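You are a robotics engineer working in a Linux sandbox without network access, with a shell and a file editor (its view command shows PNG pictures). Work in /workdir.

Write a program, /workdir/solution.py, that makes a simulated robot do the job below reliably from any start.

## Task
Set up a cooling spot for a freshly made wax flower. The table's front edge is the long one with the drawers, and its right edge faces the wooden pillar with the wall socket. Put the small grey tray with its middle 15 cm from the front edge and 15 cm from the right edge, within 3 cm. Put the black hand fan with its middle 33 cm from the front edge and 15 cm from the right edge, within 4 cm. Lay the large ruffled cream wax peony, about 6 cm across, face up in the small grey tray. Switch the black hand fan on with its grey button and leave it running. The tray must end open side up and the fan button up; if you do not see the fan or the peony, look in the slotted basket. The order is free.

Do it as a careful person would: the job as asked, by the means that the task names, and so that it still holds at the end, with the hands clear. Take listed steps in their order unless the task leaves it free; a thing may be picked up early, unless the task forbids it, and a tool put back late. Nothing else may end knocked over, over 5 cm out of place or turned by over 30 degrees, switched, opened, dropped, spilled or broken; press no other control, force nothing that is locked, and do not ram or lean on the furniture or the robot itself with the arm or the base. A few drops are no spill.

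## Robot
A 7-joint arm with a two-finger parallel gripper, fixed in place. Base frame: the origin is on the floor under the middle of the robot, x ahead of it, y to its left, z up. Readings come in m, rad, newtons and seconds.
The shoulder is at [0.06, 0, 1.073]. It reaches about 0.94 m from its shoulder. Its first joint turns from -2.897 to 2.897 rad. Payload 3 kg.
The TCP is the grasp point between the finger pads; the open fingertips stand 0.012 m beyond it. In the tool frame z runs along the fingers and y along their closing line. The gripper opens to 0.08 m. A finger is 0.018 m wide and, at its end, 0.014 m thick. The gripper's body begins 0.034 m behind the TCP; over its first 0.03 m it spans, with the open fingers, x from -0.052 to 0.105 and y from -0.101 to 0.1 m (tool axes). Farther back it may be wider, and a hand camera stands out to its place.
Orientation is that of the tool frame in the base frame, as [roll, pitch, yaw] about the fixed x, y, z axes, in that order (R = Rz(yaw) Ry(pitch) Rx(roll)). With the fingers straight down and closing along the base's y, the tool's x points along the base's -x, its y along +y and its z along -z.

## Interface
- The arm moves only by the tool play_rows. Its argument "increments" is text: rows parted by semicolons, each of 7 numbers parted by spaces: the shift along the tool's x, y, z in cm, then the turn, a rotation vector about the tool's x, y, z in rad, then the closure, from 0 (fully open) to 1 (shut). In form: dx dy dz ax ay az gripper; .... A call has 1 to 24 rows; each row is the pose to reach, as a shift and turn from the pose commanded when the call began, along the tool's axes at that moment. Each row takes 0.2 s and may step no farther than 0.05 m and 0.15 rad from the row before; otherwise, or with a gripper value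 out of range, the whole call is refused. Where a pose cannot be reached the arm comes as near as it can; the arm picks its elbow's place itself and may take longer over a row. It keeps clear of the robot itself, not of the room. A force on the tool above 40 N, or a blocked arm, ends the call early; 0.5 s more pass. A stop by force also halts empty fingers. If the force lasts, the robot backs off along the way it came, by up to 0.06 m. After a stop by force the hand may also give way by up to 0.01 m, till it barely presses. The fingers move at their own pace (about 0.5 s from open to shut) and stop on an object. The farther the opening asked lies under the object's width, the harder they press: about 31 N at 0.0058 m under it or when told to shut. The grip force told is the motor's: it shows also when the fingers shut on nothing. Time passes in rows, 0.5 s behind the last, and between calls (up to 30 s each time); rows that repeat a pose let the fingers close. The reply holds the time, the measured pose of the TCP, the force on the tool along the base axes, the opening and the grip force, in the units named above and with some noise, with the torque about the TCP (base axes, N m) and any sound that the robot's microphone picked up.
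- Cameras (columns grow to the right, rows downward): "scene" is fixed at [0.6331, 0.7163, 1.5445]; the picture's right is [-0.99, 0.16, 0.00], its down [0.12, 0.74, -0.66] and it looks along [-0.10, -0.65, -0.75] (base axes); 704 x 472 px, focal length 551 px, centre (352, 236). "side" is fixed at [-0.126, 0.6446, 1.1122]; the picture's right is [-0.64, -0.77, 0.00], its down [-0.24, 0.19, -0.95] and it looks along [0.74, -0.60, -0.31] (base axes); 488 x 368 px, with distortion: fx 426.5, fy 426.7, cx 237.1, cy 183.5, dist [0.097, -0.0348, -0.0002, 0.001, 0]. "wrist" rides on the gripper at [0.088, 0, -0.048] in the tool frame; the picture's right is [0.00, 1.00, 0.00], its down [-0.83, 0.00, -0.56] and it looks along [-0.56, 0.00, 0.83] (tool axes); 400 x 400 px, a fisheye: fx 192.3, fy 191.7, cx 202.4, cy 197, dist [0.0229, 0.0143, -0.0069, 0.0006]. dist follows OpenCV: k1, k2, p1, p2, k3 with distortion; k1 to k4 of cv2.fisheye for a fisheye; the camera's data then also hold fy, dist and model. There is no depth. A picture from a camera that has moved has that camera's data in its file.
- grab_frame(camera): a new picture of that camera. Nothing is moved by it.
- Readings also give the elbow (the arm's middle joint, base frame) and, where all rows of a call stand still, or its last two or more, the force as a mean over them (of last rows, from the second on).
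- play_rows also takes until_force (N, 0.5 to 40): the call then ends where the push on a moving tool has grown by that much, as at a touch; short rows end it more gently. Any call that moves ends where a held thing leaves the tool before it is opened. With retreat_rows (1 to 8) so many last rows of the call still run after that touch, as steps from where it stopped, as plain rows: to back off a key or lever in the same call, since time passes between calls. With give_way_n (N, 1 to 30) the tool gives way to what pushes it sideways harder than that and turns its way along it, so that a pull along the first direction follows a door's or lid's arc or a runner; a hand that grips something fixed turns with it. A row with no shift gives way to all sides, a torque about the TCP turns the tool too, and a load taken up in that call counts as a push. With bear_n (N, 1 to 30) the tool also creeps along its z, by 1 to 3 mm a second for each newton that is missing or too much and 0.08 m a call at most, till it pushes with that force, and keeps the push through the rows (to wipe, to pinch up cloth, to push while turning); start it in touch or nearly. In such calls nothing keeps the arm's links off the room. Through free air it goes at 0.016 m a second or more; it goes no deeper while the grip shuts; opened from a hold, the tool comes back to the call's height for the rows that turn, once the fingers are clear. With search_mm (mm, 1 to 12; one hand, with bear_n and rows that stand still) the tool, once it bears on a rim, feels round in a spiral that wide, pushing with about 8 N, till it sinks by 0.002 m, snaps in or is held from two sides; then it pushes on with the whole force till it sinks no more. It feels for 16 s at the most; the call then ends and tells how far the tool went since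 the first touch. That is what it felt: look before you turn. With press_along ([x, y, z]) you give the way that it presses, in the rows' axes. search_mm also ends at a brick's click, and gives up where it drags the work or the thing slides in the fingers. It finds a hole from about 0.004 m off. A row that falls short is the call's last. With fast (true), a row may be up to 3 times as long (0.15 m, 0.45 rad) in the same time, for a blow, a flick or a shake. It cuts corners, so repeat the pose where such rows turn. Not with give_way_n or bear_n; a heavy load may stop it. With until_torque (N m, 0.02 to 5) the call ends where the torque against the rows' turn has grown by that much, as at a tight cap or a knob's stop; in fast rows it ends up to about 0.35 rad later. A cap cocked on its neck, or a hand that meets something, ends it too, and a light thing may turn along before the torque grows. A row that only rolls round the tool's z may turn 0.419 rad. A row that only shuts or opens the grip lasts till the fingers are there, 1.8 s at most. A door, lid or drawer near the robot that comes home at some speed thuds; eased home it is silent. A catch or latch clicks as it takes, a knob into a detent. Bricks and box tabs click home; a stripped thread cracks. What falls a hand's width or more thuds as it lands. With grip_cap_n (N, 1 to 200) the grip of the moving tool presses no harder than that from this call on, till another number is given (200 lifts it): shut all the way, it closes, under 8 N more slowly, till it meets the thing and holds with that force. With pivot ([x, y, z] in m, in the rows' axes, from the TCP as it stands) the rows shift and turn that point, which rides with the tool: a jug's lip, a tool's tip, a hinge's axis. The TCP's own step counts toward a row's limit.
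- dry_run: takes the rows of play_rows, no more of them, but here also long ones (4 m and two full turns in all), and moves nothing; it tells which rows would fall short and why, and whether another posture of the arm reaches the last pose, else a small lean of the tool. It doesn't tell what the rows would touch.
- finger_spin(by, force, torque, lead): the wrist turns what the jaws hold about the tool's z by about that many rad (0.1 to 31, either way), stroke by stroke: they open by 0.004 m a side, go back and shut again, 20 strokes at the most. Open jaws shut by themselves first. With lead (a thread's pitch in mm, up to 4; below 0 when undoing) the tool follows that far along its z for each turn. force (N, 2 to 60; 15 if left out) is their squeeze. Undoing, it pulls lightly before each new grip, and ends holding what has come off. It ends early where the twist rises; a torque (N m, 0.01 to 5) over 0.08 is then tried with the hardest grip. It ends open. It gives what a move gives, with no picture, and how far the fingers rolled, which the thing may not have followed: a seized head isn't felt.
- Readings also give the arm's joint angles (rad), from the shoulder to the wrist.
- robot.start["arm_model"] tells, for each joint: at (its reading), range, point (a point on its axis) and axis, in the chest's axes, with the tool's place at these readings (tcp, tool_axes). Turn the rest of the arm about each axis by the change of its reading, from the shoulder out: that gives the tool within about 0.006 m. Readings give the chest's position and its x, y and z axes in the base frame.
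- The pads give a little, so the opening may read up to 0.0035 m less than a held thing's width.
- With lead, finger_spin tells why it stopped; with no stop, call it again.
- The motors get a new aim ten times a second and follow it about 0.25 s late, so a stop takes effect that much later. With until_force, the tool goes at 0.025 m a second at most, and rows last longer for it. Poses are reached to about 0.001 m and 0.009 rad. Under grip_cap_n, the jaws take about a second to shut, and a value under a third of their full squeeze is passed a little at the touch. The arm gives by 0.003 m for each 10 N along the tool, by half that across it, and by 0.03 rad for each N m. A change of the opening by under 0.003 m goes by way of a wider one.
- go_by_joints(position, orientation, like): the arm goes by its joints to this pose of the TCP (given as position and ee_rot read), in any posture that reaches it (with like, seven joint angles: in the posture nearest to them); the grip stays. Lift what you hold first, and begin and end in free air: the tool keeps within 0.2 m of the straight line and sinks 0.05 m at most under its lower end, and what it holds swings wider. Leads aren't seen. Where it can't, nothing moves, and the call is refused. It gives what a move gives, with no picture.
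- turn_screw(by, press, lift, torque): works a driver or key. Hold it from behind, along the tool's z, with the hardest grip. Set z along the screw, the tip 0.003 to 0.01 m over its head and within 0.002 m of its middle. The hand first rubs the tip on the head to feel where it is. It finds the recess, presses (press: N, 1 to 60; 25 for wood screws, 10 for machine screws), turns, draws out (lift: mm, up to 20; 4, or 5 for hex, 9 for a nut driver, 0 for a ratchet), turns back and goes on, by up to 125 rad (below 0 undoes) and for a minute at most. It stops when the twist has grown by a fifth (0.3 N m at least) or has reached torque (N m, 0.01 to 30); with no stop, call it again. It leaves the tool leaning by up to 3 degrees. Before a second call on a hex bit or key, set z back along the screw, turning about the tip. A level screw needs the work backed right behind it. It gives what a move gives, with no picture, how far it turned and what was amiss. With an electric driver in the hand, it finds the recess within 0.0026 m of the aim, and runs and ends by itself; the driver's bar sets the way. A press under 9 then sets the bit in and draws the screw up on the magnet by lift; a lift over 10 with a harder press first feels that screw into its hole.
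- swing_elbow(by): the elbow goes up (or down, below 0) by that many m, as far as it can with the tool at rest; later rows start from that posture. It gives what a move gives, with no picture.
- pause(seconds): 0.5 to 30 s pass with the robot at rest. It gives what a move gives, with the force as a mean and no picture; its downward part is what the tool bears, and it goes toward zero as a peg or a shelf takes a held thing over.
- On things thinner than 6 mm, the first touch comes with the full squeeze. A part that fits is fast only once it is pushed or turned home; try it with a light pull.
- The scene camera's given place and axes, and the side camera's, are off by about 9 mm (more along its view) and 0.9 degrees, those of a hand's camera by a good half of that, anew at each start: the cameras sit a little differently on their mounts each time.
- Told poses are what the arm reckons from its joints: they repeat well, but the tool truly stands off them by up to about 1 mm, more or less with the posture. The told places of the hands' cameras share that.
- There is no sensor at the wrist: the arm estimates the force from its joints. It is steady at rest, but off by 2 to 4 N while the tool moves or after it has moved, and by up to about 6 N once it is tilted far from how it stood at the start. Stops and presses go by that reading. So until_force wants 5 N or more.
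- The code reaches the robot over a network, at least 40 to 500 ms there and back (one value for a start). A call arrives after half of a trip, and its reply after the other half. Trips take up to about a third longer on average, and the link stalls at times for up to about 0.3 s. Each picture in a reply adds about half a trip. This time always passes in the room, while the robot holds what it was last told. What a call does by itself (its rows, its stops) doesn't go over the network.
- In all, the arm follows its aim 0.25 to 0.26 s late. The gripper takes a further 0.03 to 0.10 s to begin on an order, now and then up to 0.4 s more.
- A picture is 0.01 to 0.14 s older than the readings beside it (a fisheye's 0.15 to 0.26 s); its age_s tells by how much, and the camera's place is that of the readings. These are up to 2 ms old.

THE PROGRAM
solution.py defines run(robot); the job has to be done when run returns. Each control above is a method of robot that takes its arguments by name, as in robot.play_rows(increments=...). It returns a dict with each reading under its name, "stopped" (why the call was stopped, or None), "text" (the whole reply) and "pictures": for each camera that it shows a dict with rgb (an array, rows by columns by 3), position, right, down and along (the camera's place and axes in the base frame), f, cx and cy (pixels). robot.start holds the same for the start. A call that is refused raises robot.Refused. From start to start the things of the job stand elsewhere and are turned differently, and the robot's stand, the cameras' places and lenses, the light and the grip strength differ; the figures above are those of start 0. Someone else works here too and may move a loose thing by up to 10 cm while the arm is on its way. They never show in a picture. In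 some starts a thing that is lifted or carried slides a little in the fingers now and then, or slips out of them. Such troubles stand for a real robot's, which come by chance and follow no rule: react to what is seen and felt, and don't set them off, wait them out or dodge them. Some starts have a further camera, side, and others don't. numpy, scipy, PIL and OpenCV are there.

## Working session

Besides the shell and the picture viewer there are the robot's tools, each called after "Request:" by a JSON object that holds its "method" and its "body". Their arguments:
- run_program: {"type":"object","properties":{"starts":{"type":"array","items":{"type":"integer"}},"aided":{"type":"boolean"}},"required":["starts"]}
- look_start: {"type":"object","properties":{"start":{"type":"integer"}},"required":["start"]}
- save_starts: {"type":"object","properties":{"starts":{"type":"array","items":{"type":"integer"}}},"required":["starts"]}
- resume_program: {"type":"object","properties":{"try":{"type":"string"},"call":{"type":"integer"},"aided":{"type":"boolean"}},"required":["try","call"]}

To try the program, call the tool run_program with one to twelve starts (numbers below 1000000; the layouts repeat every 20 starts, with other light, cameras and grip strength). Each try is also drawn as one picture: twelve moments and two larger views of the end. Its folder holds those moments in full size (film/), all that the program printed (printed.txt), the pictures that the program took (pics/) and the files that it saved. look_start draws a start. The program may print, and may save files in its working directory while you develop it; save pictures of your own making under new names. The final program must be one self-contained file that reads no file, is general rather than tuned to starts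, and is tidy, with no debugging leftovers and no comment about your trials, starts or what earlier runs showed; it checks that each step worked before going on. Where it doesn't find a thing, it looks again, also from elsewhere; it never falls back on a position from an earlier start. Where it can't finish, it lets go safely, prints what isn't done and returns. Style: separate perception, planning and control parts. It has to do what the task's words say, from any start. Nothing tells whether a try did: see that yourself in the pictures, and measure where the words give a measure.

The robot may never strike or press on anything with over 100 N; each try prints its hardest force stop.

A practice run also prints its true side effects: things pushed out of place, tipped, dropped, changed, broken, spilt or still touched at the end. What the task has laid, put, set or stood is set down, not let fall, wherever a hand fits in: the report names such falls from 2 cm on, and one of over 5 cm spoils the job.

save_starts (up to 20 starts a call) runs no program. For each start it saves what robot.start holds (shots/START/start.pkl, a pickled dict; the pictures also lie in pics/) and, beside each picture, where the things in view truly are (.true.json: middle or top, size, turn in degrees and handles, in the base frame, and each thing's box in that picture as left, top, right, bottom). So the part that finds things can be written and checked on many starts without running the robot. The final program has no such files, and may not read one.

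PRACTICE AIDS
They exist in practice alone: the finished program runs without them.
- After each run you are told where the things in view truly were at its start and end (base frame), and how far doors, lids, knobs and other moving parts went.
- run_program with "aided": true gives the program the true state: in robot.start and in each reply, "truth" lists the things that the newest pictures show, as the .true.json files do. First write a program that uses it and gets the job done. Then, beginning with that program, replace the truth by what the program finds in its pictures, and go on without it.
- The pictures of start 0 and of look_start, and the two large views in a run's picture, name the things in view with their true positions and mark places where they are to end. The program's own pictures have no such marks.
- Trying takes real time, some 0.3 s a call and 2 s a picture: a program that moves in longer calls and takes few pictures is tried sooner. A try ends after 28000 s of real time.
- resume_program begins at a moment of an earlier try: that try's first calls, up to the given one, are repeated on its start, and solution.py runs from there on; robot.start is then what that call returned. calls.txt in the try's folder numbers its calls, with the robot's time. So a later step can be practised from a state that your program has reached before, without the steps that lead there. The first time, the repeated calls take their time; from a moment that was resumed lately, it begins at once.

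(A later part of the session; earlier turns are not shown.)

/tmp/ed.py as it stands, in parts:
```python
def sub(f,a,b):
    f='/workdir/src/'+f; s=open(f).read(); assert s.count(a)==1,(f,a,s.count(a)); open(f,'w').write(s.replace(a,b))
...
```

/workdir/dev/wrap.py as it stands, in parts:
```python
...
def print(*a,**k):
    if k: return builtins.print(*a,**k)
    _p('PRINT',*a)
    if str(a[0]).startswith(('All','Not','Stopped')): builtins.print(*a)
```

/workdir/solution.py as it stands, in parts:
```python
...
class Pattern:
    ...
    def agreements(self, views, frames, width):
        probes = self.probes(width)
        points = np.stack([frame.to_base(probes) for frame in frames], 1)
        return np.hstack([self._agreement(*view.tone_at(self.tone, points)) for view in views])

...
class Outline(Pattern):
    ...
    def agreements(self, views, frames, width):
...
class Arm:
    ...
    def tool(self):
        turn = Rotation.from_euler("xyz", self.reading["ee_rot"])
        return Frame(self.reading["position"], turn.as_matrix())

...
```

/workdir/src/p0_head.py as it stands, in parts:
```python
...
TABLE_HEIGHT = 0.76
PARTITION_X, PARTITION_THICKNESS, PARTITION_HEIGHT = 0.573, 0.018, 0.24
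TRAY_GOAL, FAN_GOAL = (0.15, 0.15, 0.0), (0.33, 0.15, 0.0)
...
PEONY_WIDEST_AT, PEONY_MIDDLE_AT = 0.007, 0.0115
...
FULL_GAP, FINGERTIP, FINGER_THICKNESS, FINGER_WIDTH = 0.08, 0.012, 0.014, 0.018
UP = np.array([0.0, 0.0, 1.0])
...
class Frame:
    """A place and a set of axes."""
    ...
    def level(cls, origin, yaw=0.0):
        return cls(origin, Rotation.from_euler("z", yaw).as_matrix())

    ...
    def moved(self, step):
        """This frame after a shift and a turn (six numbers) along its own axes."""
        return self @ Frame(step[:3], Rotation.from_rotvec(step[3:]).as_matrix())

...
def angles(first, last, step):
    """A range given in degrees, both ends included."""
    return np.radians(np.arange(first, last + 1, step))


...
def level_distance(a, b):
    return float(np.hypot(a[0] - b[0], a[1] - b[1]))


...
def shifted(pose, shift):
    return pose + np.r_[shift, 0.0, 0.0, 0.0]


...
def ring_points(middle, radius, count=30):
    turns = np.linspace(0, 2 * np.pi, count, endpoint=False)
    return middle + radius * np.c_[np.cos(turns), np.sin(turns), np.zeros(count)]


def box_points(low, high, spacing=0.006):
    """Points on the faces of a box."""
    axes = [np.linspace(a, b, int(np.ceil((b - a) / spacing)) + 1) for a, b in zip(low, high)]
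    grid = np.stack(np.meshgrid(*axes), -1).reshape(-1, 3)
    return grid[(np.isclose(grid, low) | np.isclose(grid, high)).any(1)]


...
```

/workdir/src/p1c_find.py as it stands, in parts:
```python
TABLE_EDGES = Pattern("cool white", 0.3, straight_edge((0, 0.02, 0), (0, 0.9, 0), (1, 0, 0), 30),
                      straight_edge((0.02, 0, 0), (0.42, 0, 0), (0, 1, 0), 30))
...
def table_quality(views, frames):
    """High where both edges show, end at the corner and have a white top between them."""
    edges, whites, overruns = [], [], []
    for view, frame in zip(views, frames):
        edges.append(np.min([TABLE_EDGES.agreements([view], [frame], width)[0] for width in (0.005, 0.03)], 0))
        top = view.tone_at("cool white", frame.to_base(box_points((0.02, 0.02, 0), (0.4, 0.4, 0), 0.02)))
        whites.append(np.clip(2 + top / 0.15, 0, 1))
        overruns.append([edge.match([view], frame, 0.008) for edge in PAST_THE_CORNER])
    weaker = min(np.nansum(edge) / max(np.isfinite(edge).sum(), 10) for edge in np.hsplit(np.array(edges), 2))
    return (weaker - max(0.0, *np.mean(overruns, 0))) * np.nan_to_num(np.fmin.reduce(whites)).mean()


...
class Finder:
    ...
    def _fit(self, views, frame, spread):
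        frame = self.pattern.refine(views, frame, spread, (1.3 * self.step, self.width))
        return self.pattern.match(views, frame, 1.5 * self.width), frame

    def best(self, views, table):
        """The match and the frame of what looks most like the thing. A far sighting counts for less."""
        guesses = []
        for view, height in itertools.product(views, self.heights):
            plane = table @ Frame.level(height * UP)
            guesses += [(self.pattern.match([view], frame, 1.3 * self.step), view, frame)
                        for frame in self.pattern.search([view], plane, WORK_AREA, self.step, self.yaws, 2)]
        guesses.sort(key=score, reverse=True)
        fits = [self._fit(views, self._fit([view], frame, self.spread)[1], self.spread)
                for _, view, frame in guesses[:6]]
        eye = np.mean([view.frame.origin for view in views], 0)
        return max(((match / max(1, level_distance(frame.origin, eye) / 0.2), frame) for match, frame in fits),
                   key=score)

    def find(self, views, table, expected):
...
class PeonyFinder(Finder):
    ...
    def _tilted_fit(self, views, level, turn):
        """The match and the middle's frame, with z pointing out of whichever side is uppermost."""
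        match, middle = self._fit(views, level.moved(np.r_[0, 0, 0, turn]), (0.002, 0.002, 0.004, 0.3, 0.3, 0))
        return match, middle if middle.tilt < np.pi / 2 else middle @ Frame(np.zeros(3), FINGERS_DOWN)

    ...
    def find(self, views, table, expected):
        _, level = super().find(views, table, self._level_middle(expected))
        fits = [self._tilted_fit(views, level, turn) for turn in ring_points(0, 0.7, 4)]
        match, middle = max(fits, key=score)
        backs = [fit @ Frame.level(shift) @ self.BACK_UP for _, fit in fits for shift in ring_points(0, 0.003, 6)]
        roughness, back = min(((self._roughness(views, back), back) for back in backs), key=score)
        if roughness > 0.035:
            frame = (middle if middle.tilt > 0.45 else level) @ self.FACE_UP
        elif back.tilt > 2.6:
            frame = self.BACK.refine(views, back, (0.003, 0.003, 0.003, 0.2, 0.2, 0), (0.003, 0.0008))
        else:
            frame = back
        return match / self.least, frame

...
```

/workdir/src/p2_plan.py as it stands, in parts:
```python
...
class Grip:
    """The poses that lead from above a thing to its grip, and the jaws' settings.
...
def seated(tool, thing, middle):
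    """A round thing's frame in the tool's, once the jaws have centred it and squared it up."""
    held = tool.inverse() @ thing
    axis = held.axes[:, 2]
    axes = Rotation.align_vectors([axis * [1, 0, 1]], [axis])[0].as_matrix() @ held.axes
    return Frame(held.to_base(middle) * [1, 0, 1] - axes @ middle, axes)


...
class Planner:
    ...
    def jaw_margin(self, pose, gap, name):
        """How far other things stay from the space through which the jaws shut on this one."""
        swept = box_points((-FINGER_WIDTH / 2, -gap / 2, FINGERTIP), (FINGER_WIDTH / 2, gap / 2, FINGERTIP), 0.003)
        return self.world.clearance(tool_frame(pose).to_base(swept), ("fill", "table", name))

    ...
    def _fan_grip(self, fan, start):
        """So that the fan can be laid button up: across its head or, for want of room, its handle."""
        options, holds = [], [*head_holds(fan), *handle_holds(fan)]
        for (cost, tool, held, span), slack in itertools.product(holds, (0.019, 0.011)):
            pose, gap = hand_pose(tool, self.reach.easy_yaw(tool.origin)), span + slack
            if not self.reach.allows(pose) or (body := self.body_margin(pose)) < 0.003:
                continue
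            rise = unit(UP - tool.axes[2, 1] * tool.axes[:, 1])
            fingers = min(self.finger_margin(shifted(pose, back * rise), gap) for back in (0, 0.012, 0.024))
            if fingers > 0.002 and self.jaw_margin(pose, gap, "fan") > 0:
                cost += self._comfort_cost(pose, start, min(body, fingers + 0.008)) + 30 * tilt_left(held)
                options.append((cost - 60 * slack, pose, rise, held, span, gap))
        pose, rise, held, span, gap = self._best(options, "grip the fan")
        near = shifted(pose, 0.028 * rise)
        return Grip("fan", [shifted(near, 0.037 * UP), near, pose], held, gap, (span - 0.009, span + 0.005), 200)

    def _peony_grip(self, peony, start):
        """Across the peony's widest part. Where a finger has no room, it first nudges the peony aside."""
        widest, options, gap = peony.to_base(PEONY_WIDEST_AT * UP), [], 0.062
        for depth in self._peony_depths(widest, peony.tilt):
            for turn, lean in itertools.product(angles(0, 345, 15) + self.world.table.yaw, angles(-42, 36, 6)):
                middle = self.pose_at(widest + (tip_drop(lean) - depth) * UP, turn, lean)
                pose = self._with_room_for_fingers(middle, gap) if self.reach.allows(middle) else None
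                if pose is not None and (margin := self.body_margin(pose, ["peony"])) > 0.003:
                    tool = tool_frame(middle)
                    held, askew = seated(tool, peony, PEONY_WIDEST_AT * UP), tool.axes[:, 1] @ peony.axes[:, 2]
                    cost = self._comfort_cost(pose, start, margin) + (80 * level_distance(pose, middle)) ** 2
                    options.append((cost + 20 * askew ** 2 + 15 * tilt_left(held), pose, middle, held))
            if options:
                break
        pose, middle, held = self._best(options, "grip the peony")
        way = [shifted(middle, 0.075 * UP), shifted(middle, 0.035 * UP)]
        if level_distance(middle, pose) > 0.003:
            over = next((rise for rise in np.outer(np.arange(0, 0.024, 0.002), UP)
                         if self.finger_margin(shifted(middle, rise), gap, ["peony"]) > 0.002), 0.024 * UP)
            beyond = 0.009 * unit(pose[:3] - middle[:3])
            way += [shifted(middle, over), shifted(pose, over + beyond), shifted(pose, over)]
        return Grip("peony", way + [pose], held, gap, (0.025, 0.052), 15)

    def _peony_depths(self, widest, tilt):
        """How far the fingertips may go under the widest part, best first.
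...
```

```bash
cd /workdir && cat dev/ed.py && python3 - <<'E'
import sys; sys.path.insert(0,'dev')
from ed import sub
sub('src/p0_head.py','PARTITION_X, PARTITION_THICKNESS, PARTITION_HEIGHT = 0.573, 0.018, 0.24','PARTITION_X, PARTITION_HEIGHT = 0.573, 0.24')
sub('src/p1c_find.py','''        edges.append(np.min([TABLE_EDGES.agreements([view], [frame], width)[0] for width in (0.005, 0.03)], 0))
''','''        narrow, wide = (TABLE_EDGES.agreements([view], [frame], width)[0] for width in (0.005, 0.03))
        edges.append(np.minimum(narrow, wide))
''')
sub('src/p1c_find.py','''        return max(((match / max(1, level_distance(frame.origin, eye) / 0.2), frame) for match, frame in fits),
                   key=score)
''','''        fits = [(match / max(1, level_distance(frame.origin, eye) / 0.2), frame) for match, frame in fits]
        return max(fits, key=score)
''')
sub('src/p1c_find.py','''        match, middle = self._fit(views, level.moved(np.r_[0, 0, 0, turn]), (0.002, 0.002, 0.004, 0.3, 0.3, 0))
''','''        tilted = level.moved(np.r_[0, 0, 0, turn])
        match, middle = self._fit(views, tilted, (0.002, 0.002, 0.004, 0.3, 0.3, 0))
''')
sub('src/p1c_find.py','''        backs = [fit @ Frame.level(shift) @ self.BACK_UP for _, fit in fits for shift in ring_points(0, 0.003, 6)]
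''','''        backs = [fit @ Frame.level(shift) @ self.BACK_UP
                 for _, fit in fits for shift in ring_points(0, 0.003, 6)]
''')
sub('src/p2_plan.py','''        swept = box_points((-FINGER_WIDTH / 2, -gap / 2, FINGERTIP), (FINGER_WIDTH / 2, gap / 2, FINGERTIP), 0.003)
''','''        half = np.array([FINGER_WIDTH / 2, gap / 2, 0])
        swept = box_points(-half, half, 0.003) + FINGERTIP * UP
''')
sub('src/p2_plan.py','''        near = shifted(pose, 0.028 * rise)
        return Grip("fan", [shifted(near, 0.037 * UP), near, pose], held, gap, (span - 0.009, span + 0.005), 200)
''','''        way = [shifted(pose, 0.028 * rise + 0.037 * UP), shifted(pose, 0.028 * rise), pose]
        return Grip("fan", way, held, gap, (span - 0.009, span + 0.005), 200)
''')
sub('src/p2_plan.py','''        for depth in self._peony_depths(widest, peony.tilt):
            for turn, lean in itertools.product(angles(0, 345, 15) + self.world.table.yaw, angles(-42, 36, 6)):
''','''        turns = angles(0, 345, 15) + self.world.table.yaw
        for depth in self._peony_depths(widest, peony.tilt):
            for turn, lean in itertools.product(turns, angles(-42, 36, 6)):
''')
sub('src/p2_plan.py','''                    held, askew = seated(tool, peony, PEONY_WIDEST_AT * UP), tool.axes[:, 1] @ peony.axes[:, 2]
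''','''                    held = seated(tool, peony, PEONY_WIDEST_AT * UP)
                    askew = tool.axes[:, 1] @ peony.axes[:, 2]
''')
E
./build.sh; awk 'length>110' solution.py; grep -n -B3 -A4 '^# ====' solution.py | grep -v '====' | head -80; wc -l solution.py
```

```text
def sub(f,a,b):
    f='/workdir/src/'+f; s=open(f).read(); assert s.count(a)==1,(f,a,s.count(a)); open(f,'w').write(s.replace(a,b))
def between(f,a,b,new):
    f='/workdir/src/'+f; s=open(f).read(); assert s.count(a)==1,(f,a,s.count(a)); i=s.index(a); j=s.index(b,i+1); open(f,'w').write(s[:i]+new+s[j:])
        edges.append(np.min([TABLE_EDGES.agreements([view], [frame], width)[0] for width in (0.005, 0.03)], 0))
        return max(((match / max(1, level_distance(frame.origin, eye) / 0.2), frame) for match, frame in fits),
        match, middle = self._fit(views, level.moved(np.r_[0, 0, 0, turn]), (0.002, 0.002, 0.004, 0.3, 0.3, 0))
        backs = [fit @ Frame.level(shift) @ self.BACK_UP for _, fit in fits for shift in ring_points(0, 0.003, 6)]
        swept = box_points((-FINGER_WIDTH / 2, -gap / 2, FINGERTIP), (FINGER_WIDTH / 2, gap / 2, FINGERTIP), 0.003)
        return Grip("fan", [shifted(near, 0.037 * UP), near, pose], held, gap, (span - 0.009, span + 0.005), 200)
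            for turn, lean in itertools.product(angles(0, 345, 15) + self.world.table.yaw, angles(-42, 36, 6)):
                    held, askew = seated(tool, peony, PEONY_WIDEST_AT * UP), tool.axes[:, 1] @ peony.axes[:, 2]
11-from scipy.optimize import least_squares
12-from scipy.spatial.transform import Rotation
13-
15-# Sizes and geometry
17-
18-# The table's frame stands on its front right corner: x runs away from the front edge,
19-# y away from the right edge.
20-TABLE_HEIGHT = 0.76
--
199-    return np.vstack([finger, finger * [1, -1, 1]])
200-
201-
203-# Perception
205-
206-class View:
207-    """A picture and the camera that took it. `hand` lists the parts that hide the room, as points."""
208-
--
664-    return (shade_and_change(HUB_RADIUS + 0.002, GRILLE_RADIUS - 0.001)[1] - noise) / shade
665-
666-
668-# Planning
670-
671-class World:
672-    """What is known of the table and the things on it."""
673-
--
1074-        return self._best(options, "press the button")
1075-
1076-
1078-# Control
1080-
1081-class Arm:
1082-    """Straight moves and grips by way of play_rows."""
1083-
--
1151-
1152-
1153-
1155-# The job
1157-
1158-class Scout:
1159-    """Carries the hand's camera about and keeps the picture of the world up to date."""
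1160-
1466 solution.pyTraceback (most recent call last):
  File "<stdin>", line 3, in <module>
  File "/workdir/dev/ed.py", line 2, in sub
    f='/workdir/src/'+f; s=open(f).read(); assert s.count(a)==1,(f,a,s.count(a)); open(f,'w').write(s.replace(a,b))
                           ~~~~^^^
FileNotFoundError: [Errno 2] No such file or directory: '/workdir/src/src/p0_head.py'
```

```bash
cd /workdir && python3 - <<'E'
import sys; sys.path.insert(0,'dev')
from ed import sub
sub('p0_head.py','PARTITION_X, PARTITION_THICKNESS, PARTITION_HEIGHT = 0.573, 0.018, 0.24','PARTITION_X, PARTITION_HEIGHT = 0.573, 0.24')
sub('p1c_find.py','''        edges.append(np.min([TABLE_EDGES.agreements([view], [frame], width)[0] for width in (0.005, 0.03)], 0))
''','''        narrow, wide = (TABLE_EDGES.agreements([view], [frame], width)[0] for width in (0.005, 0.03))
        edges.append(np.minimum(narrow, wide))
''')
sub('p1c_find.py','''        return max(((match / max(1, level_distance(frame.origin, eye) / 0.2), frame) for match, frame in fits),
                   key=score)
''','''        fits = [(match / max(1, level_distance(frame.origin, eye) / 0.2), frame) for match, frame in fits]
        return max(fits, key=score)
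''')
sub('p1c_find.py','''        match, middle = self._fit(views, level.moved(np.r_[0, 0, 0, turn]), (0.002, 0.002, 0.004, 0.3, 0.3, 0))
''','''        tilted = level.moved(np.r_[0, 0, 0, turn])
        match, middle = self._fit(views, tilted, (0.002, 0.002, 0.004, 0.3, 0.3, 0))
''')
sub('p1c_find.py','''        backs = [fit @ Frame.level(shift) @ self.BACK_UP for _, fit in fits for shift in ring_points(0, 0.003, 6)]
''','''        backs = [fit @ Frame.level(shift) @ self.BACK_UP
                 for _, fit in fits for shift in ring_points(0, 0.003, 6)]
''')
sub('p2_plan.py','''        swept = box_points((-FINGER_WIDTH / 2, -gap / 2, FINGERTIP), (FINGER_WIDTH / 2, gap / 2, FINGERTIP), 0.003)
''','''        half = np.array([FINGER_WIDTH / 2, gap / 2, 0])
        swept = box_points(-half, half, 0.003) + FINGERTIP * UP
''')
sub('p2_plan.py','''        near = shifted(pose, 0.028 * rise)
        return Grip("fan", [shifted(near, 0.037 * UP), near, pose], held, gap, (span - 0.009, span + 0.005), 200)
''','''        way = [shifted(pose, 0.028 * rise + 0.037 * UP), shifted(pose, 0.028 * rise), pose]
        return Grip("fan", way, held, gap, (span - 0.009, span + 0.005), 200)
''')
sub('p2_plan.py','''        for depth in self._peony_depths(widest, peony.tilt):
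            for turn, lean in itertools.product(angles(0, 345, 15) + self.world.table.yaw, angles(-42, 36, 6)):
''','''        turns = angles(0, 345, 15) + self.world.table.yaw
        for depth in self._peony_depths(widest, peony.tilt):
            for turn, lean in itertools.product(turns, angles(-42, 36, 6)):
''')
sub('p2_plan.py','''                    held, askew = seated(tool, peony, PEONY_WIDEST_AT * UP), tool.axes[:, 1] @ peony.axes[:, 2]
''','''                    held = seated(tool, peony, PEONY_WIDEST_AT * UP)
                    askew = tool.axes[:, 1] @ peony.axes[:, 2]
''')
s=open('src/p3_ctrl.py').read().rstrip('\n')+'\n'; open('src/p3_ctrl.py','w').write(s)
E
./build.sh; awk 'length>110' solution.py; python3 - <<'E'
import re
s=open('/workdir/solution.py').read()
print(len(re.findall(r'\n{4,}',s)), 'open(' in s, s.count('print('))
import sys; sys.path.insert(0,'/workdir')
import solution as S, numpy as np
half=np.array([0.009,0.03,0]); a=S.box_points(-half,half,0.003)+S.FINGERTIP*S.UP
b=S.box_points((-0.009,-0.03,S.FINGERTIP),(0.009,0.03,S.FINGERTIP),0.003); print(np.allclose(a,b))
E
cp solution.py solution_v2.py
```

```text
0 False 3
True
```

Request:
{"method": "run_program", "body": {"starts": [2020,2021,2022,2023,2024,2025,2026,2027,2028,2030]}}

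```text
start 2020: the program ran to its end; ended at 406 s after 276 calls; force stops 0; side effects: none; picture: runs/025_start2020/film.png
truly, at the start (base frame, m): small weighing tray middle [0.515, 0.376, 0.766], turned -109.0 degrees; white desk top top [0.49, 0.25, 0.76], turned -90.0 degrees; black hand fan middle [0.801, 0.242, 0.831], turned -103.0 degrees; large wax peony middle [0.799, 0.129, 0.826], turned -70.0 degrees; small weighing tray top [0.515, 0.376, 0.763], turned -109.0 degrees; black hand fan button middle [0.802, 0.247, 0.829], slid to -0.0 (shut 0.0, open 0.002); tare button middle [0.45, 0.454, 0.783], slid to -0.0 (shut 0.0, open 0.002); digital scale middle [0.5, 0.552, 0.78], turned 0.0 degrees; scale power button middle [0.556, 0.455, 0.784], slid to -0.0 (shut 0.0, open 0.002)
truly, at the end (base frame, m): small weighing tray middle [0.431, 0.208, 0.766], turned -110.0 degrees; white desk top top [0.49, 0.25, 0.76], turned -90.0 degrees; black hand fan middle [0.611, 0.209, 0.783], turned -120.0 degrees; large wax peony middle [0.433, 0.207, 0.778], turned 2.0 degrees; small weighing tray top [0.431, 0.208, 0.763], turned -110.0 degrees; black hand fan button middle [0.614, 0.214, 0.781], slid to -0.0 (shut 0.0, open 0.002); black hand fan rotor middle [0.636, 0.252, 0.796], turned to 1785011.3 degrees (shut 0.0, open 360.0); small five-petal silicone mould middle [0.76, 0.142, 0.798], turned -90.0 degrees; blue hand fan button middle [0.762, 0.237, 0.808], slid to -0.0 (shut 0.0, open 0.002); stick box middle [0.76, 0.173, 0.775], turned -90.0 degrees; blue hand fan middle [0.761, 0.246, 0.792], turned -87.0 degrees; blue hand fan rotor middle [0.759, 0.285, 0.803], turned to 0.0 degrees (shut 0.0, open 360.0);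 slotted basket middle [0.781, 0.212, 0.795], turned -90.0 degrees; wick tab box middle [0.812, 0.129, 0.788], turned -90.0 degrees; seven-petal silicone mould middle [0.634, 0.398, 0.771], turned -75.0 degrees; wick box middle [0.812, 0.239, 0.786], turned -90.0 degrees
truly, parts that move: black hand fan button slides from 0 (shut) to 2 (open) mm: -0 at the start, -0 to 1 on the way, -0 at the end; tare button slides from 0 (shut) to 2 (open) mm: -0 at the start, -0 to -0 on the way, -0 at the end; scale power button slides from 0 (shut) to 2 (open) mm: -0 at the start, -0 to -0 on the way, -0 at the end; blue hand fan button slides from 0 (shut) to 2 (open) mm: -0 at the start, -0 to -0 on the way, -0 at the end; blue hand fan rotor turns from 0 (shut) to 360 (open) degrees: 0 at the start, 0 to 0 on the way, 0 at the end; black hand fan rotor turns from 0 (shut) to 360 (open) degrees: 0 at the start, 0 to 1.78501e+06 on the way, 1.78501e+06 at the end; lockable drawer slides from 0 (shut) to 330 (open) mm: 0 at the start, 0 to 0 on the way, 0 at the end
place_tray: the fingers missed the tray
All done.

start 2021: the program ran to its end; ended at 341 s after 245 calls; force stops 0; side effects: none; picture: runs/025_start2021/film.png
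truly, at the start (base frame, m): small weighing tray middle [0.044, 0.69, 0.766], turned -64.0 degrees; white desk top top [0.099, 0.594, 0.76], turned -45.0 degrees; black hand fan middle [0.324, 0.808, 0.831], turned -58.0 degrees; large wax peony middle [0.403, 0.727, 0.826], turned -25.0 degrees; small weighing tray top [0.044, 0.69, 0.763], turned -64.0 degrees; black hand fan button middle [0.321, 0.813, 0.829], slid to -0.0 (shut 0.0, open 0.002); small five-petal silicone mould middle [0.366, 0.708, 0.798], turned -45.0 degrees; stick box middle [0.344, 0.73, 0.775], turned -45.0 degrees; blue hand fan button middle [0.3, 0.777, 0.808], slid to -0.0 (shut 0.0, open 0.002); wick tab box middle [0.412, 0.736, 0.788], turned -45.0 degrees; slotted basket middle [0.332, 0.773, 0.795], turned -45.0 degrees; blue hand fan middle [0.294, 0.783, 0.792], turned -42.0 degrees; blue hand fan rotor middle [0.265, 0.809, 0.803], turned to 0.0 degrees (shut 0.0, open 360.0); black hand fan rotor middle [0.298, 0.851, 0.844], turned to 0.0 degrees (shut 0.0, open 360.0)
truly, at the end (base frame, m): small weighing tray middle [0.087, 0.521, 0.766], turned -65.0 degrees; white desk top top [0.099, 0.594, 0.76], turned -45.0 degrees; black hand fan middle [0.213, 0.649, 0.783], turned -75.0 degrees; large wax peony middle [0.088, 0.52, 0.778], turned 49.0 degrees; small weighing tray top [0.087, 0.521, 0.763], turned -65.0 degrees; black hand fan button middle [0.212, 0.654, 0.781], slid to -0.0 (shut 0.0, open 0.002); black hand fan rotor middle [0.2, 0.697, 0.796], turned to 1717822.0 degrees (shut 0.0, open 360.0); small five-petal silicone mould middle [0.366, 0.708, 0.798], turned -45.0 degrees; blue hand fan button middle [0.3, 0.777, 0.808], slid to -0.0 (shut 0.0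, open 0.002); stick box middle [0.344, 0.73, 0.775], turned -45.0 degrees; blue hand fan middle [0.294, 0.783, 0.792], turned -42.0 degrees; blue hand fan rotor middle [0.265, 0.809, 0.803], turned to 0.0 degrees (shut 0.0, open 360.0); slotted basket middle [0.332, 0.773, 0.795], turned -45.0 degrees; wick tab box middle [0.412, 0.736, 0.788], turned -45.0 degrees; seven-petal silicone mould middle [0.096, 0.8, 0.771], turned -30.0 degrees; wick box middle [0.334, 0.814, 0.786], turned -45.0 degrees
truly, parts that move: black hand fan button slides from 0 (shut) to 2 (open) mm: -0 at the start, -0 to 1.2 on the way, -0 at the end; blue hand fan button slides from 0 (shut) to 2 (open) mm: -0 at the start, -0 to -0 on the way, -0 at the end; blue hand fan rotor turns from 0 (shut) to 360 (open) degrees: 0 at the start, 0 to 0 on the way, 0 at the end; black hand fan rotor turns from 0 (shut) to 360 (open) degrees: 0 at the start, 0 to 1.71782e+06 on the way, 1.71782e+06 at the end; tare button slides from 0 (shut) to 2 (open) mm: -0 at the start, -0 to -0 on the way, -0 at the end; scale power button slides from 0 (shut) to 2 (open) mm: -0 at the start, -0 to -0 on the way, -0 at the end; lockable drawer slides from 0 (shut) to 330 (open) mm: 0 at the start, 0 to 0 on the way, 0 at the end
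All done.

start 2022: the program ran to its end; ended at 1122 s after 930 calls; force stops 0; side effects: none; picture: runs/025_start2022/film.png
truly, at the start (base frame, m): small weighing tray middle [0.491, 0.48, 0.766], turned -109.0 degrees; white desk top top [0.49, 0.35, 0.76], turned -90.0 degrees; black hand fan middle [0.801, 0.342, 0.831], turned -103.0 degrees; large wax peony middle [0.799, 0.229, 0.826], turned -70.0 degrees; small weighing tray top [0.491, 0.48, 0.763], turned -109.0 degrees
truly, at the end (base frame, m): small weighing tray middle [0.434, 0.308, 0.766], turned -110.0 degrees; white desk top top [0.49, 0.35, 0.76], turned -90.0 degrees; black hand fan middle [0.613, 0.309, 0.783], turned -100.0 degrees; large wax peony middle [0.434, 0.307, 0.778], turned -10.0 degrees; small weighing tray top [0.434, 0.308, 0.763], turned -110.0 degrees; small five-petal silicone mould middle [0.76, 0.242, 0.798], turned -90.0 degrees; blue hand fan button middle [0.761, 0.337, 0.808], slid to -0.0 (shut 0.0, open 0.002); stick box middle [0.76, 0.273, 0.775], turned -90.0 degrees; blue hand fan middle [0.761, 0.346, 0.792], turned -87.0 degrees; blue hand fan rotor middle [0.759, 0.385, 0.803], turned to 0.0 degrees (shut 0.0, open 360.0); slotted basket middle [0.781, 0.312, 0.795], turned -90.0 degrees; wick tab box middle [0.812, 0.229, 0.788], turned -90.0 degrees; seven-petal silicone mould middle [0.634, 0.498, 0.771], turned -75.0 degrees; wick box middle [0.812, 0.339, 0.786], turned -90.0 degrees; scale power button middle [0.556, 0.555, 0.784], slid to -0.0 (shut 0.0, open 0.002); tare button middle [0.45, 0.554, 0.783], slid to -0.0 (shut 0.0, open 0.002)
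truly, parts that move: tare button slides from 0 (shut) to 2 (open) mm: -0 at the start, -0 to -0 on the way, -0 at the end; scale power button slides from 0 (shut) to 2 (open) mm: -0 at the start, -0 to -0 on the way, -0 at the end; drawer lock turns from 0 (shut) to 90 (open) degrees: -0 at the start, -0 to -0 on the way, -0 at the end; blue hand fan rotor turns from 0 (shut) to 360 (open) degrees: 0 at the start, 0 to 0 on the way, 0 at the end; blue hand fan button slides from 0 (shut) to 2 (open) mm: -0 at the start, -0 to -0 on the way, -0 at the end; black hand fan button slides from 0 (shut) to 2 (open) mm: -0 at the start, -0 to -0 on the way, -0 at the end; black hand fan rotor turns from 0 (shut) to 360 (open) degrees: 0 at the start, 0 to 0 on the way, 0 at the end; lockable drawer slides from 0 (shut) to 330 (open) mm: 0 at the start, 0 to 0 on the way, 0 at the end
start_fan: no clear way to press the button
start_fan: no clear way to press the button
start_fan: no clear way to press the button
start_fan: no clear way to press the button
start_fan: no clear way to press the button
start_fan: no clear way to press the button
start_fan: no clear way to press the button
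start_fan: no clear way to press the button
start_fan: no clear way to press the button
start_fan: no clear way to press the button
start_fan: no clear way to press the button
start_fan: no clear way to press the button
start_fan: no clear way to press the button
start_fan: no clear way to press the button
start_fan: no clear way to press the button
start_fan: no clear way to press the button
start_fan: no clear way to press the button
start_fan: no clear way to press the button
start_fan: no clear way to press the button
start_fan: no clear way to press the button
start_fan: no clear way to press the button
start_fan: no clear way to press the button
start_fan: no clear way to press the button
start_fan: no clear way to press the button
Not done: the fan running

start 2023: the program ran to its end; ended at 492 s after 338 calls; force stops 0; side effects: none; picture: runs/025_start2023/film.png
truly, at the start (base frame, m): small weighing tray middle [0.482, 0.407, 0.766], turned -109.0 degrees; white desk top top [0.49, 0.3, 0.76], turned -90.0 degrees; black hand fan middle [0.801, 0.292, 0.831], turned -103.0 degrees; large wax peony middle [0.799, 0.179, 0.826], turned -70.0 degrees; small weighing tray top [0.482, 0.407, 0.763], turned -109.0 degrees; tare button middle [0.45, 0.504, 0.783], slid to -0.0 (shut 0.0, open 0.002); scale power button middle [0.556, 0.505, 0.784], slid to -0.0 (shut 0.0, open 0.002)
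truly, at the end (base frame, m): small weighing tray middle [0.432, 0.257, 0.766], turned -110.0 degrees; white desk top top [0.49, 0.3, 0.76], turned -90.0 degrees; black hand fan middle [0.614, 0.258, 0.783], turned -80.0 degrees; large wax peony middle [0.433, 0.258, 0.778], turned -14.0 degrees; small weighing tray top [0.432, 0.257, 0.763], turned -110.0 degrees; black hand fan rotor middle [0.605, 0.308, 0.796], turned to 1851267.3 degrees (shut 0.0, open 360.0); small five-petal silicone mould middle [0.76, 0.192, 0.798], turned -90.0 degrees; blue hand fan button middle [0.762, 0.287, 0.808], slid to -0.0 (shut 0.0, open 0.002); stick box middle [0.76, 0.223, 0.775], turned -90.0 degrees; blue hand fan middle [0.761, 0.296, 0.792], turned -87.0 degrees; blue hand fan rotor middle [0.759, 0.335, 0.803], turned to 0.0 degrees (shut 0.0, open 360.0); slotted basket middle [0.781, 0.262, 0.795], turned -90.0 degrees; wick tab box middle [0.811, 0.185, 0.788], turned -91.0 degrees; seven-petal silicone mould middle [0.634, 0.448, 0.771], turned -75.0 degrees; wick box middle [0.812, 0.293, 0.786], turned -90.0 degrees; scale power button middle [0.556, 0.505, 0.784], slid to -0.0 (shut 0.0, open 0.002)
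truly, parts that move: tare button slides from 0 (shut) to 2 (open) mm: -0 at the start, -0 to -0 on the way, -0 at the end; scale power button slides from 0 (shut) to 2 (open) mm: -0 at the start, -0 to -0 on the way, -0 at the end; blue hand fan rotor turns from 0 (shut) to 360 (open) degrees: 0 at the start, 0 to 0 on the way, 0 at the end; drawer lock turns from 0 (shut) to 90 (open) degrees: -0 at the start, -0 to -0 on the way, -0 at the end; blue hand fan button slides from 0 (shut) to 2 (open) mm: -0 at the start, -0 to -0 on the way, -0 at the end; black hand fan button slides from 0 (shut) to 2 (open) mm: -0 at the start, -0 to 1.1 on the way, -0 at the end; black hand fan rotor turns from 0 (shut) to 360 (open) degrees: 0 at the start, 0 to 1.85127e+06 on the way, 1.85127e+06 at the end; lockable drawer slides from 0 (shut) to 330 (open) mm: 0 at the start, 0 to 0 on the way, 0 at the end
start_fan: no clear way to press the button
start_fan: no clear way to press the button
All done.

start 2024: the program ran to its end; ended at 420 s after 270 calls; force stops 0; side effects: none; picture: runs/025_start2024/film.png
truly, at the start (base frame, m): small weighing tray middle [0.49, 0.35, 0.766], turned -109.0 degrees; white desk top top [0.49, 0.25, 0.76], turned -90.0 degrees; black hand fan middle [0.801, 0.242, 0.831], turned -103.0 degrees; large wax peony middle [0.799, 0.129, 0.826], turned -70.0 degrees; small weighing tray top [0.49, 0.35, 0.763], turned -109.0 degrees; black hand fan button middle [0.802, 0.247, 0.829], slid to -0.0 (shut 0.0, open 0.002); blue hand fan button middle [0.762, 0.237, 0.808], slid to -0.0 (shut 0.0, open 0.002); seven-petal silicone mould middle [0.634, 0.398, 0.771], turned -75.0 degrees; tare button middle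 [0.45, 0.454, 0.783], slid to -0.0 (shut 0.0, open 0.002); scale power button middle [0.556, 0.455, 0.784], slid to -0.0 (shut 0.0, open 0.002); blue hand fan rotor middle [0.759, 0.285, 0.803], turned to 0.0 degrees (shut 0.0, open 360.0); blue hand fan middle [0.761, 0.246, 0.792], turned -87.0 degrees; small five-petal silicone mould middle [0.76, 0.142, 0.798], turned -90.0 degrees; black hand fan rotor middle [0.812, 0.291, 0.844], turned to 0.0 degrees (shut 0.0, open 360.0); stick box middle [0.76, 0.173, 0.775], turned -90.0 degrees; slotted basket middle [0.781, 0.212, 0.795], turned -90.0 degrees
truly, at the end (base frame, m): small weighing tray middle [0.434, 0.209, 0.766], turned -110.0 degrees; white desk top top [0.49, 0.25, 0.76], turned -90.0 degrees; black hand fan middle [0.612, 0.21, 0.783], turned -123.0 degrees; large wax peony middle [0.433, 0.21, 0.778], turned -8.0 degrees; small weighing tray top [0.434, 0.209, 0.763], turned -110.0 degrees; black hand fan rotor middle [0.639, 0.253, 0.796], turned to 1892514.0 degrees (shut 0.0, open 360.0); small five-petal silicone mould middle [0.76, 0.142, 0.798], turned -90.0 degrees; blue hand fan button middle [0.762, 0.237, 0.808], slid to -0.0 (shut 0.0, open 0.002); stick box middle [0.76, 0.173, 0.775], turned -90.0 degrees; blue hand fan middle [0.761, 0.246, 0.792], turned -87.0 degrees; blue hand fan rotor middle [0.759, 0.285, 0.803], turned to 0.0 degrees (shut 0.0, open 360.0); slotted basket middle [0.781, 0.212, 0.795], turned -90.0 degrees; wick tab box middle [0.812, 0.13, 0.788], turned -90.0 degrees; seven-petal silicone mould middle [0.634, 0.398, 0.771], turned -75.0 degrees; wick box middle [0.812, 0.239, 0.786], turned -90.0 degrees; scale power button middle [0.556, 0.455, 0.784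], slid to -0.0 (shut 0.0, open 0.002)
truly, parts that move: black hand fan button slides from 0 (shut) to 2 (open) mm: -0 at the start, -0 to 1 on the way, -0 at the end; blue hand fan button slides from 0 (shut) to 2 (open) mm: -0 at the start, -0 to -0 on the way, -0 at the end; tare button slides from 0 (shut) to 2 (open) mm: -0 at the start, -0 to -0 on the way, -0 at the end; scale power button slides from 0 (shut) to 2 (open) mm: -0 at the start, -0 to -0 on the way, -0 at the end; blue hand fan rotor turns from 0 (shut) to 360 (open) degrees: 0 at the start, 0 to 0 on the way, 0 at the end; black hand fan rotor turns from 0 (shut) to 360 (open) degrees: 0 at the start, 0 to 1.89251e+06 on the way, 1.89251e+06 at the end; drawer lock turns from 0 (shut) to 90 (open) degrees: -0 at the start, -0 to -0 on the way, -0 at the end; lockable drawer slides from 0 (shut) to 330 (open) mm: 0 at the start, 0 to 0 on the way, 0 at the end
place_fan: stopped in row 5: the held thing left the tool; the commanded pose is now the measured one
All done.

start 2025: the program ran to its end; ended at 359 s after 247 calls; force stops 0; side effects: none; picture: runs/025_start2025/film.png
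truly, at the start (base frame, m): small weighing tray middle [0.497, 0.427, 0.766], turned -109.0 degrees; white desk top top [0.49, 0.3, 0.76], turned -90.0 degrees; black hand fan middle [0.801, 0.292, 0.831], turned -103.0 degrees; large wax peony middle [0.799, 0.179, 0.826], turned -70.0 degrees; small weighing tray top [0.497, 0.427, 0.763], turned -109.0 degrees; small five-petal silicone mould middle [0.76, 0.192, 0.798], turned -90.0 degrees
truly, at the end (base frame, m): small weighing tray middle [0.431, 0.257, 0.766], turned -110.0 degrees; white desk top top [0.49, 0.3, 0.76], turned -90.0 degrees; black hand fan middle [0.611, 0.257, 0.783], turned -110.0 degrees; large wax peony middle [0.432, 0.254, 0.778], turned 3.0 degrees; small weighing tray top [0.431, 0.257, 0.763], turned -110.0 degrees; black hand fan rotor middle [0.628, 0.304, 0.796], turned to 1774186.3 degrees (shut 0.0, open 360.0); small five-petal silicone mould middle [0.76, 0.192, 0.798], turned -90.0 degrees; blue hand fan button middle [0.762, 0.287, 0.808], slid to -0.0 (shut 0.0, open 0.002); stick box middle [0.76, 0.223, 0.775], turned -90.0 degrees; blue hand fan middle [0.761, 0.296, 0.792], turned -87.0 degrees; blue hand fan rotor middle [0.759, 0.335, 0.803], turned to 0.0 degrees (shut 0.0, open 360.0); slotted basket middle [0.781, 0.262, 0.795], turned -90.0 degrees; wick tab box middle [0.812, 0.179, 0.788], turned -90.0 degrees; seven-petal silicone mould middle [0.634, 0.448, 0.771], turned -75.0 degrees; wick box middle [0.812, 0.289, 0.786], turned -90.0 degrees; scale power button middle [0.556, 0.505, 0.784], slid to -0.0 (shut 0.0, open 0.002)
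truly, parts that move: tare button slides from 0 (shut) to 2 (open) mm: -0 at the start, -0 to -0 on the way, -0 at the end; scale power button slides from 0 (shut) to 2 (open) mm: -0 at the start, -0 to -0 on the way, -0 at the end; drawer lock turns from 0 (shut) to 90 (open) degrees: -0 at the start, -0 to -0 on the way, -0 at the end; black hand fan button slides from 0 (shut) to 2 (open) mm: -0 at the start, -0 to 1.1 on the way, -0 at the end; blue hand fan rotor turns from 0 (shut) to 360 (open) degrees: 0 at the start, 0 to 0 on the way, 0 at the end; blue hand fan button slides from 0 (shut) to 2 (open) mm: -0 at the start, -0 to -0 on the way, -0 at the end; black hand fan rotor turns from 0 (shut) to 360 (open) degrees: 0 at the start, 0 to 1.77419e+06 on the way, 1.77419e+06 at the end; lockable drawer slides from 0 (shut) to 330 (open) mm: 0 at the start, 0 to 0 on the way, 0 at the end
All done.

start 2026: the program ran to its end; ended at 358 s after 247 calls; force stops 0; side effects: none; picture: runs/025_start2026/film.png
truly, at the start (base frame, m): small weighing tray middle [0.517, 0.41, 0.766], turned -109.0 degrees; white desk top top [0.49, 0.3, 0.76], turned -90.0 degrees; black hand fan middle [0.801, 0.292, 0.831], turned -103.0 degrees; large wax peony middle [0.799, 0.179, 0.826], turned -70.0 degrees; small weighing tray top [0.517, 0.41, 0.763], turned -109.0 degrees; black hand fan button middle [0.802, 0.298, 0.829], slid to -0.0 (shut 0.0, open 0.002)
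truly, at the end (base frame, m): small weighing tray middle [0.428, 0.257, 0.766], turned -110.0 degrees; white desk top top [0.49, 0.3, 0.76], turned -90.0 degrees; black hand fan middle [0.611, 0.256, 0.783], turned -110.0 degrees; large wax peony middle [0.428, 0.254, 0.778], turned 0.0 degrees; small weighing tray top [0.428, 0.257, 0.763], turned -110.0 degrees; black hand fan button middle [0.613, 0.262, 0.781], slid to -0.0 (shut 0.0, open 0.002); black hand fan rotor middle [0.629, 0.303, 0.796], turned to 1771946.7 degrees (shut 0.0, open 360.0); small five-petal silicone mould middle [0.76, 0.192, 0.798], turned -90.0 degrees; blue hand fan button middle [0.761, 0.287, 0.808], slid to -0.0 (shut 0.0, open 0.002); stick box middle [0.76, 0.223, 0.775], turned -90.0 degrees; blue hand fan middle [0.761, 0.296, 0.792], turned -87.0 degrees; blue hand fan rotor middle [0.759, 0.335, 0.803], turned to 0.0 degrees (shut 0.0, open 360.0); slotted basket middle [0.781, 0.262, 0.795], turned -90.0 degrees; wick tab box middle [0.812, 0.183, 0.788], turned -90.0 degrees; seven-petal silicone mould middle [0.634, 0.448, 0.771], turned -75.0 degrees; wick box middle [0.812, 0.29, 0.786], turned -90.0 degrees
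truly, parts that move: black hand fan button slides from 0 (shut) to 2 (open) mm: -0 at the start, -0 to 1.1 on the way, -0 at the end; tare button slides from 0 (shut) to 2 (open) mm: -0 at the start, -0 to -0 on the way, -0 at the end; scale power button slides from 0 (shut) to 2 (open) mm: -0 at the start, -0 to -0 on the way, -0 at the end; blue hand fan button slides from 0 (shut) to 2 (open) mm: -0 at the start, -0 to -0 on the way, -0 at the end; blue hand fan rotor turns from 0 (shut) to 360 (open) degrees: 0 at the start, 0 to 0 on the way, 0 at the end; black hand fan rotor turns from 0 (shut) to 360 (open) degrees: 0 at the start, 0 to 1.77195e+06 on the way, 1.77195e+06 at the end; drawer lock turns from 0 (shut) to 90 (open) degrees: -0 at the start, -0 to -0 on the way, -0 at the end; lockable drawer slides from 0 (shut) to 330 (open) mm: 0 at the start, 0 to 0 on the way, 0 at the end
All done.

start 2027: the program ran to its end; ended at 402 s after 247 calls; force stops 0; side effects: none; picture: runs/025_start2027/film.png
truly, at the start (base frame, m): small weighing tray middle [0.516, 0.356, 0.766], turned -109.0 degrees; white desk top top [0.49, 0.25, 0.76], turned -90.0 degrees; black hand fan middle [0.801, 0.242, 0.831], turned -103.0 degrees; large wax peony middle [0.799, 0.129, 0.826], turned -70.0 degrees; small weighing tray top [0.516, 0.356, 0.763], turned -109.0 degrees
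truly, at the end (base frame, m): small weighing tray middle [0.433, 0.206, 0.766], turned -110.0 degrees; white desk top top [0.49, 0.25, 0.76], turned -90.0 degrees; black hand fan middle [0.613, 0.207, 0.783], turned -110.0 degrees; large wax peony middle [0.435, 0.201, 0.778], turned 3.0 degrees; small weighing tray top [0.433, 0.206, 0.763], turned -110.0 degrees; black hand fan button middle [0.615, 0.212, 0.781], slid to -0.0 (shut 0.0, open 0.002); black hand fan rotor middle [0.63, 0.254, 0.796], turned to 2081390.4 degrees (shut 0.0, open 360.0); small five-petal silicone mould middle [0.76, 0.142, 0.798], turned -90.0 degrees; blue hand fan button middle [0.762, 0.237, 0.808], slid to -0.0 (shut 0.0, open 0.002); stick box middle [0.76, 0.173, 0.775], turned -90.0 degrees; blue hand fan middle [0.761, 0.246, 0.792], turned -87.0 degrees; blue hand fan rotor middle [0.759, 0.285, 0.803], turned to 0.0 degrees (shut 0.0, open 360.0); slotted basket middle [0.781, 0.212, 0.795], turned -90.0 degrees; wick tab box middle [0.812, 0.129, 0.788], turned -90.0 degrees; seven-petal silicone mould middle [0.634, 0.398, 0.771], turned -75.0 degrees; wick box middle [0.812, 0.239, 0.786], turned -90.0 degrees
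truly, parts that move: tare button slides from 0 (shut) to 2 (open) mm: -0 at the start, -0 to -0 on the way, -0 at the end; scale power button slides from 0 (shut) to 2 (open) mm: -0 at the start, -0 to -0 on the way, -0 at the end; blue hand fan rotor turns from 0 (shut) to 360 (open) degrees: 0 at the start, 0 to 0 on the way, 0 at the end; black hand fan rotor turns from 0 (shut) to 360 (open) degrees: 0 at the start, 0 to 2.08139e+06 on the way, 2.08139e+06 at the end; blue hand fan button slides from 0 (shut) to 2 (open) mm: -0 at the start, -0 to -0 on the way, -0 at the end; black hand fan button slides from 0 (shut) to 2 (open) mm: -0 at the start, -0 to 1 on the way, -0 at the end; lockable drawer slides from 0 (shut) to 330 (open) mm: 0 at the start, 0 to 0 on the way, 0 at the end
All done.

start 2028: the program ran to its end; ended at 383 s after 244 calls; force stops 0; side effects: none; picture: runs/025_start2028/film.png
truly, at the start (base frame, m): small weighing tray middle [0.552, 0.408, 0.766], turned -109.0 degrees; white desk top top [0.54, 0.3, 0.76], turned -90.0 degrees; black hand fan middle [0.851, 0.292, 0.831], turned -103.0 degrees; large wax peony middle [0.849, 0.179, 0.826], turned -70.0 degrees; small weighing tray top [0.552, 0.408, 0.763], turned -109.0 degrees; small five-petal silicone mould middle [0.81, 0.192, 0.798], turned -90.0 degrees
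truly, at the end (base frame, m): small weighing tray middle [0.48, 0.259, 0.766], turned -110.0 degrees; white desk top top [0.54, 0.3, 0.76], turned -90.0 degrees; black hand fan middle [0.67, 0.252, 0.783], turned -127.0 degrees; large wax peony middle [0.479, 0.26, 0.778], turned 3.0 degrees; small weighing tray top [0.48, 0.259, 0.763], turned -110.0 degrees; black hand fan button middle [0.674, 0.256, 0.781], slid to -0.0 (shut 0.0, open 0.002); black hand fan rotor middle [0.7, 0.292, 0.796], turned to 2002443.1 degrees (shut 0.0, open 360.0); small five-petal silicone mould middle [0.81, 0.192, 0.798], turned -90.0 degrees; blue hand fan button middle [0.811, 0.287, 0.808], slid to -0.0 (shut 0.0, open 0.002); stick box middle [0.81, 0.223, 0.775], turned -90.0 degrees; blue hand fan middle [0.811, 0.296, 0.792], turned -87.0 degrees; blue hand fan rotor middle [0.809, 0.335, 0.803], turned to 0.0 degrees (shut 0.0, open 360.0); slotted basket middle [0.831, 0.262, 0.795], turned -90.0 degrees; wick tab box middle [0.862, 0.179, 0.788], turned -90.0 degrees; seven-petal silicone mould middle [0.684, 0.448, 0.771], turned -75.0 degrees; wick box middle [0.862, 0.289, 0.786], turned -90.0 degrees
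truly, parts that move: tare button slides from 0 (shut) to 2 (open) mm: -0 at the start, -0 to -0 on the way, -0 at the end; scale power button slides from 0 (shut) to 2 (open) mm: -0 at the start, -0 to -0 on the way, -0 at the end; blue hand fan button slides from 0 (shut) to 2 (open) mm: -0 at the start, -0 to -0 on the way, -0 at the end; blue hand fan rotor turns from 0 (shut) to 360 (open) degrees: 0 at the start, 0 to 0 on the way, 0 at the end; black hand fan rotor turns from 0 (shut) to 360 (open) degrees: 0 at the start, 0 to 2.00244e+06 on the way, 2.00244e+06 at the end; black hand fan button slides from 0 (shut) to 2 (open) mm: -0 at the start, -0 to 1 on the way, -0 at the end
All done.

start 2030: the program ran to its end; ended at 378 s after 246 calls; force stops 0; side effects: none; picture: runs/025_start2030/film.png
truly, at the start (base frame, m): small weighing tray middle [0.511, 0.367, 0.766], turned -109.0 degrees; white desk top top [0.49, 0.25, 0.76], turned -90.0 degrees; black hand fan middle [0.801, 0.242, 0.831], turned -103.0 degrees; large wax peony middle [0.799, 0.129, 0.826], turned -70.0 degrees; small weighing tray top [0.511, 0.367, 0.763], turned -109.0 degrees; black hand fan button middle [0.802, 0.247, 0.829], slid to -0.0 (shut 0.0, open 0.002); tare button middle [0.45, 0.454, 0.783], slid to -0.0 (shut 0.0, open 0.002); digital scale middle [0.5, 0.552, 0.78], turned 0.0 degrees
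truly, at the end (base frame, m): small weighing tray middle [0.43, 0.209, 0.766], turned -110.0 degrees; white desk top top [0.49, 0.25, 0.76], turned -90.0 degrees; black hand fan middle [0.612, 0.209, 0.783], turned -110.0 degrees; large wax peony middle [0.43, 0.212, 0.778], turned -11.0 degrees; small weighing tray top [0.43, 0.209, 0.763], turned -110.0 degrees; black hand fan button middle [0.614, 0.214, 0.781], slid to -0.0 (shut 0.0, open 0.002); black hand fan rotor middle [0.629, 0.256, 0.796], turned to 1922562.5 degrees (shut 0.0, open 360.0); small five-petal silicone mould middle [0.76, 0.142, 0.798], turned -90.0 degrees; blue hand fan button middle [0.762, 0.237, 0.808], slid to -0.0 (shut 0.0, open 0.002); stick box middle [0.76, 0.173, 0.775], turned -90.0 degrees; blue hand fan middle [0.761, 0.246, 0.792], turned -87.0 degrees; blue hand fan rotor middle [0.759, 0.285, 0.803], turned to 0.0 degrees (shut 0.0, open 360.0); slotted basket middle [0.781, 0.212, 0.795], turned -90.0 degrees; wick tab box middle [0.812, 0.129, 0.788], turned -90.0 degrees; seven-petal silicone mould middle [0.634, 0.398, 0.771], turned -75.0 degrees; wick box middle [0.812, 0.239, 0.786], turned -90.0 degrees
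truly, parts that move: black hand fan button slides from 0 (shut) to 2 (open) mm: -0 at the start, -0 to 1.1 on the way, -0 at the end; tare button slides from 0 (shut) to 2 (open) mm: -0 at the start, -0 to -0 on the way, -0 at the end; scale power button slides from 0 (shut) to 2 (open) mm: -0 at the start, -0 to -0 on the way, -0 at the end; blue hand fan button slides from 0 (shut) to 2 (open) mm: -0 at the start, -0 to -0 on the way, -0 at the end; blue hand fan rotor turns from 0 (shut) to 360 (open) degrees: 0 at the start, 0 to 0 on the way, 0 at the end; black hand fan rotor turns from 0 (shut) to 360 (open) degrees: 0 at the start, 0 to 1.92256e+06 on the way, 1.92256e+06 at the end; lockable drawer slides from 0 (shut) to 330 (open) mm: 0 at the start, 0 to 0 on the way, 0 at the end
All done.
```

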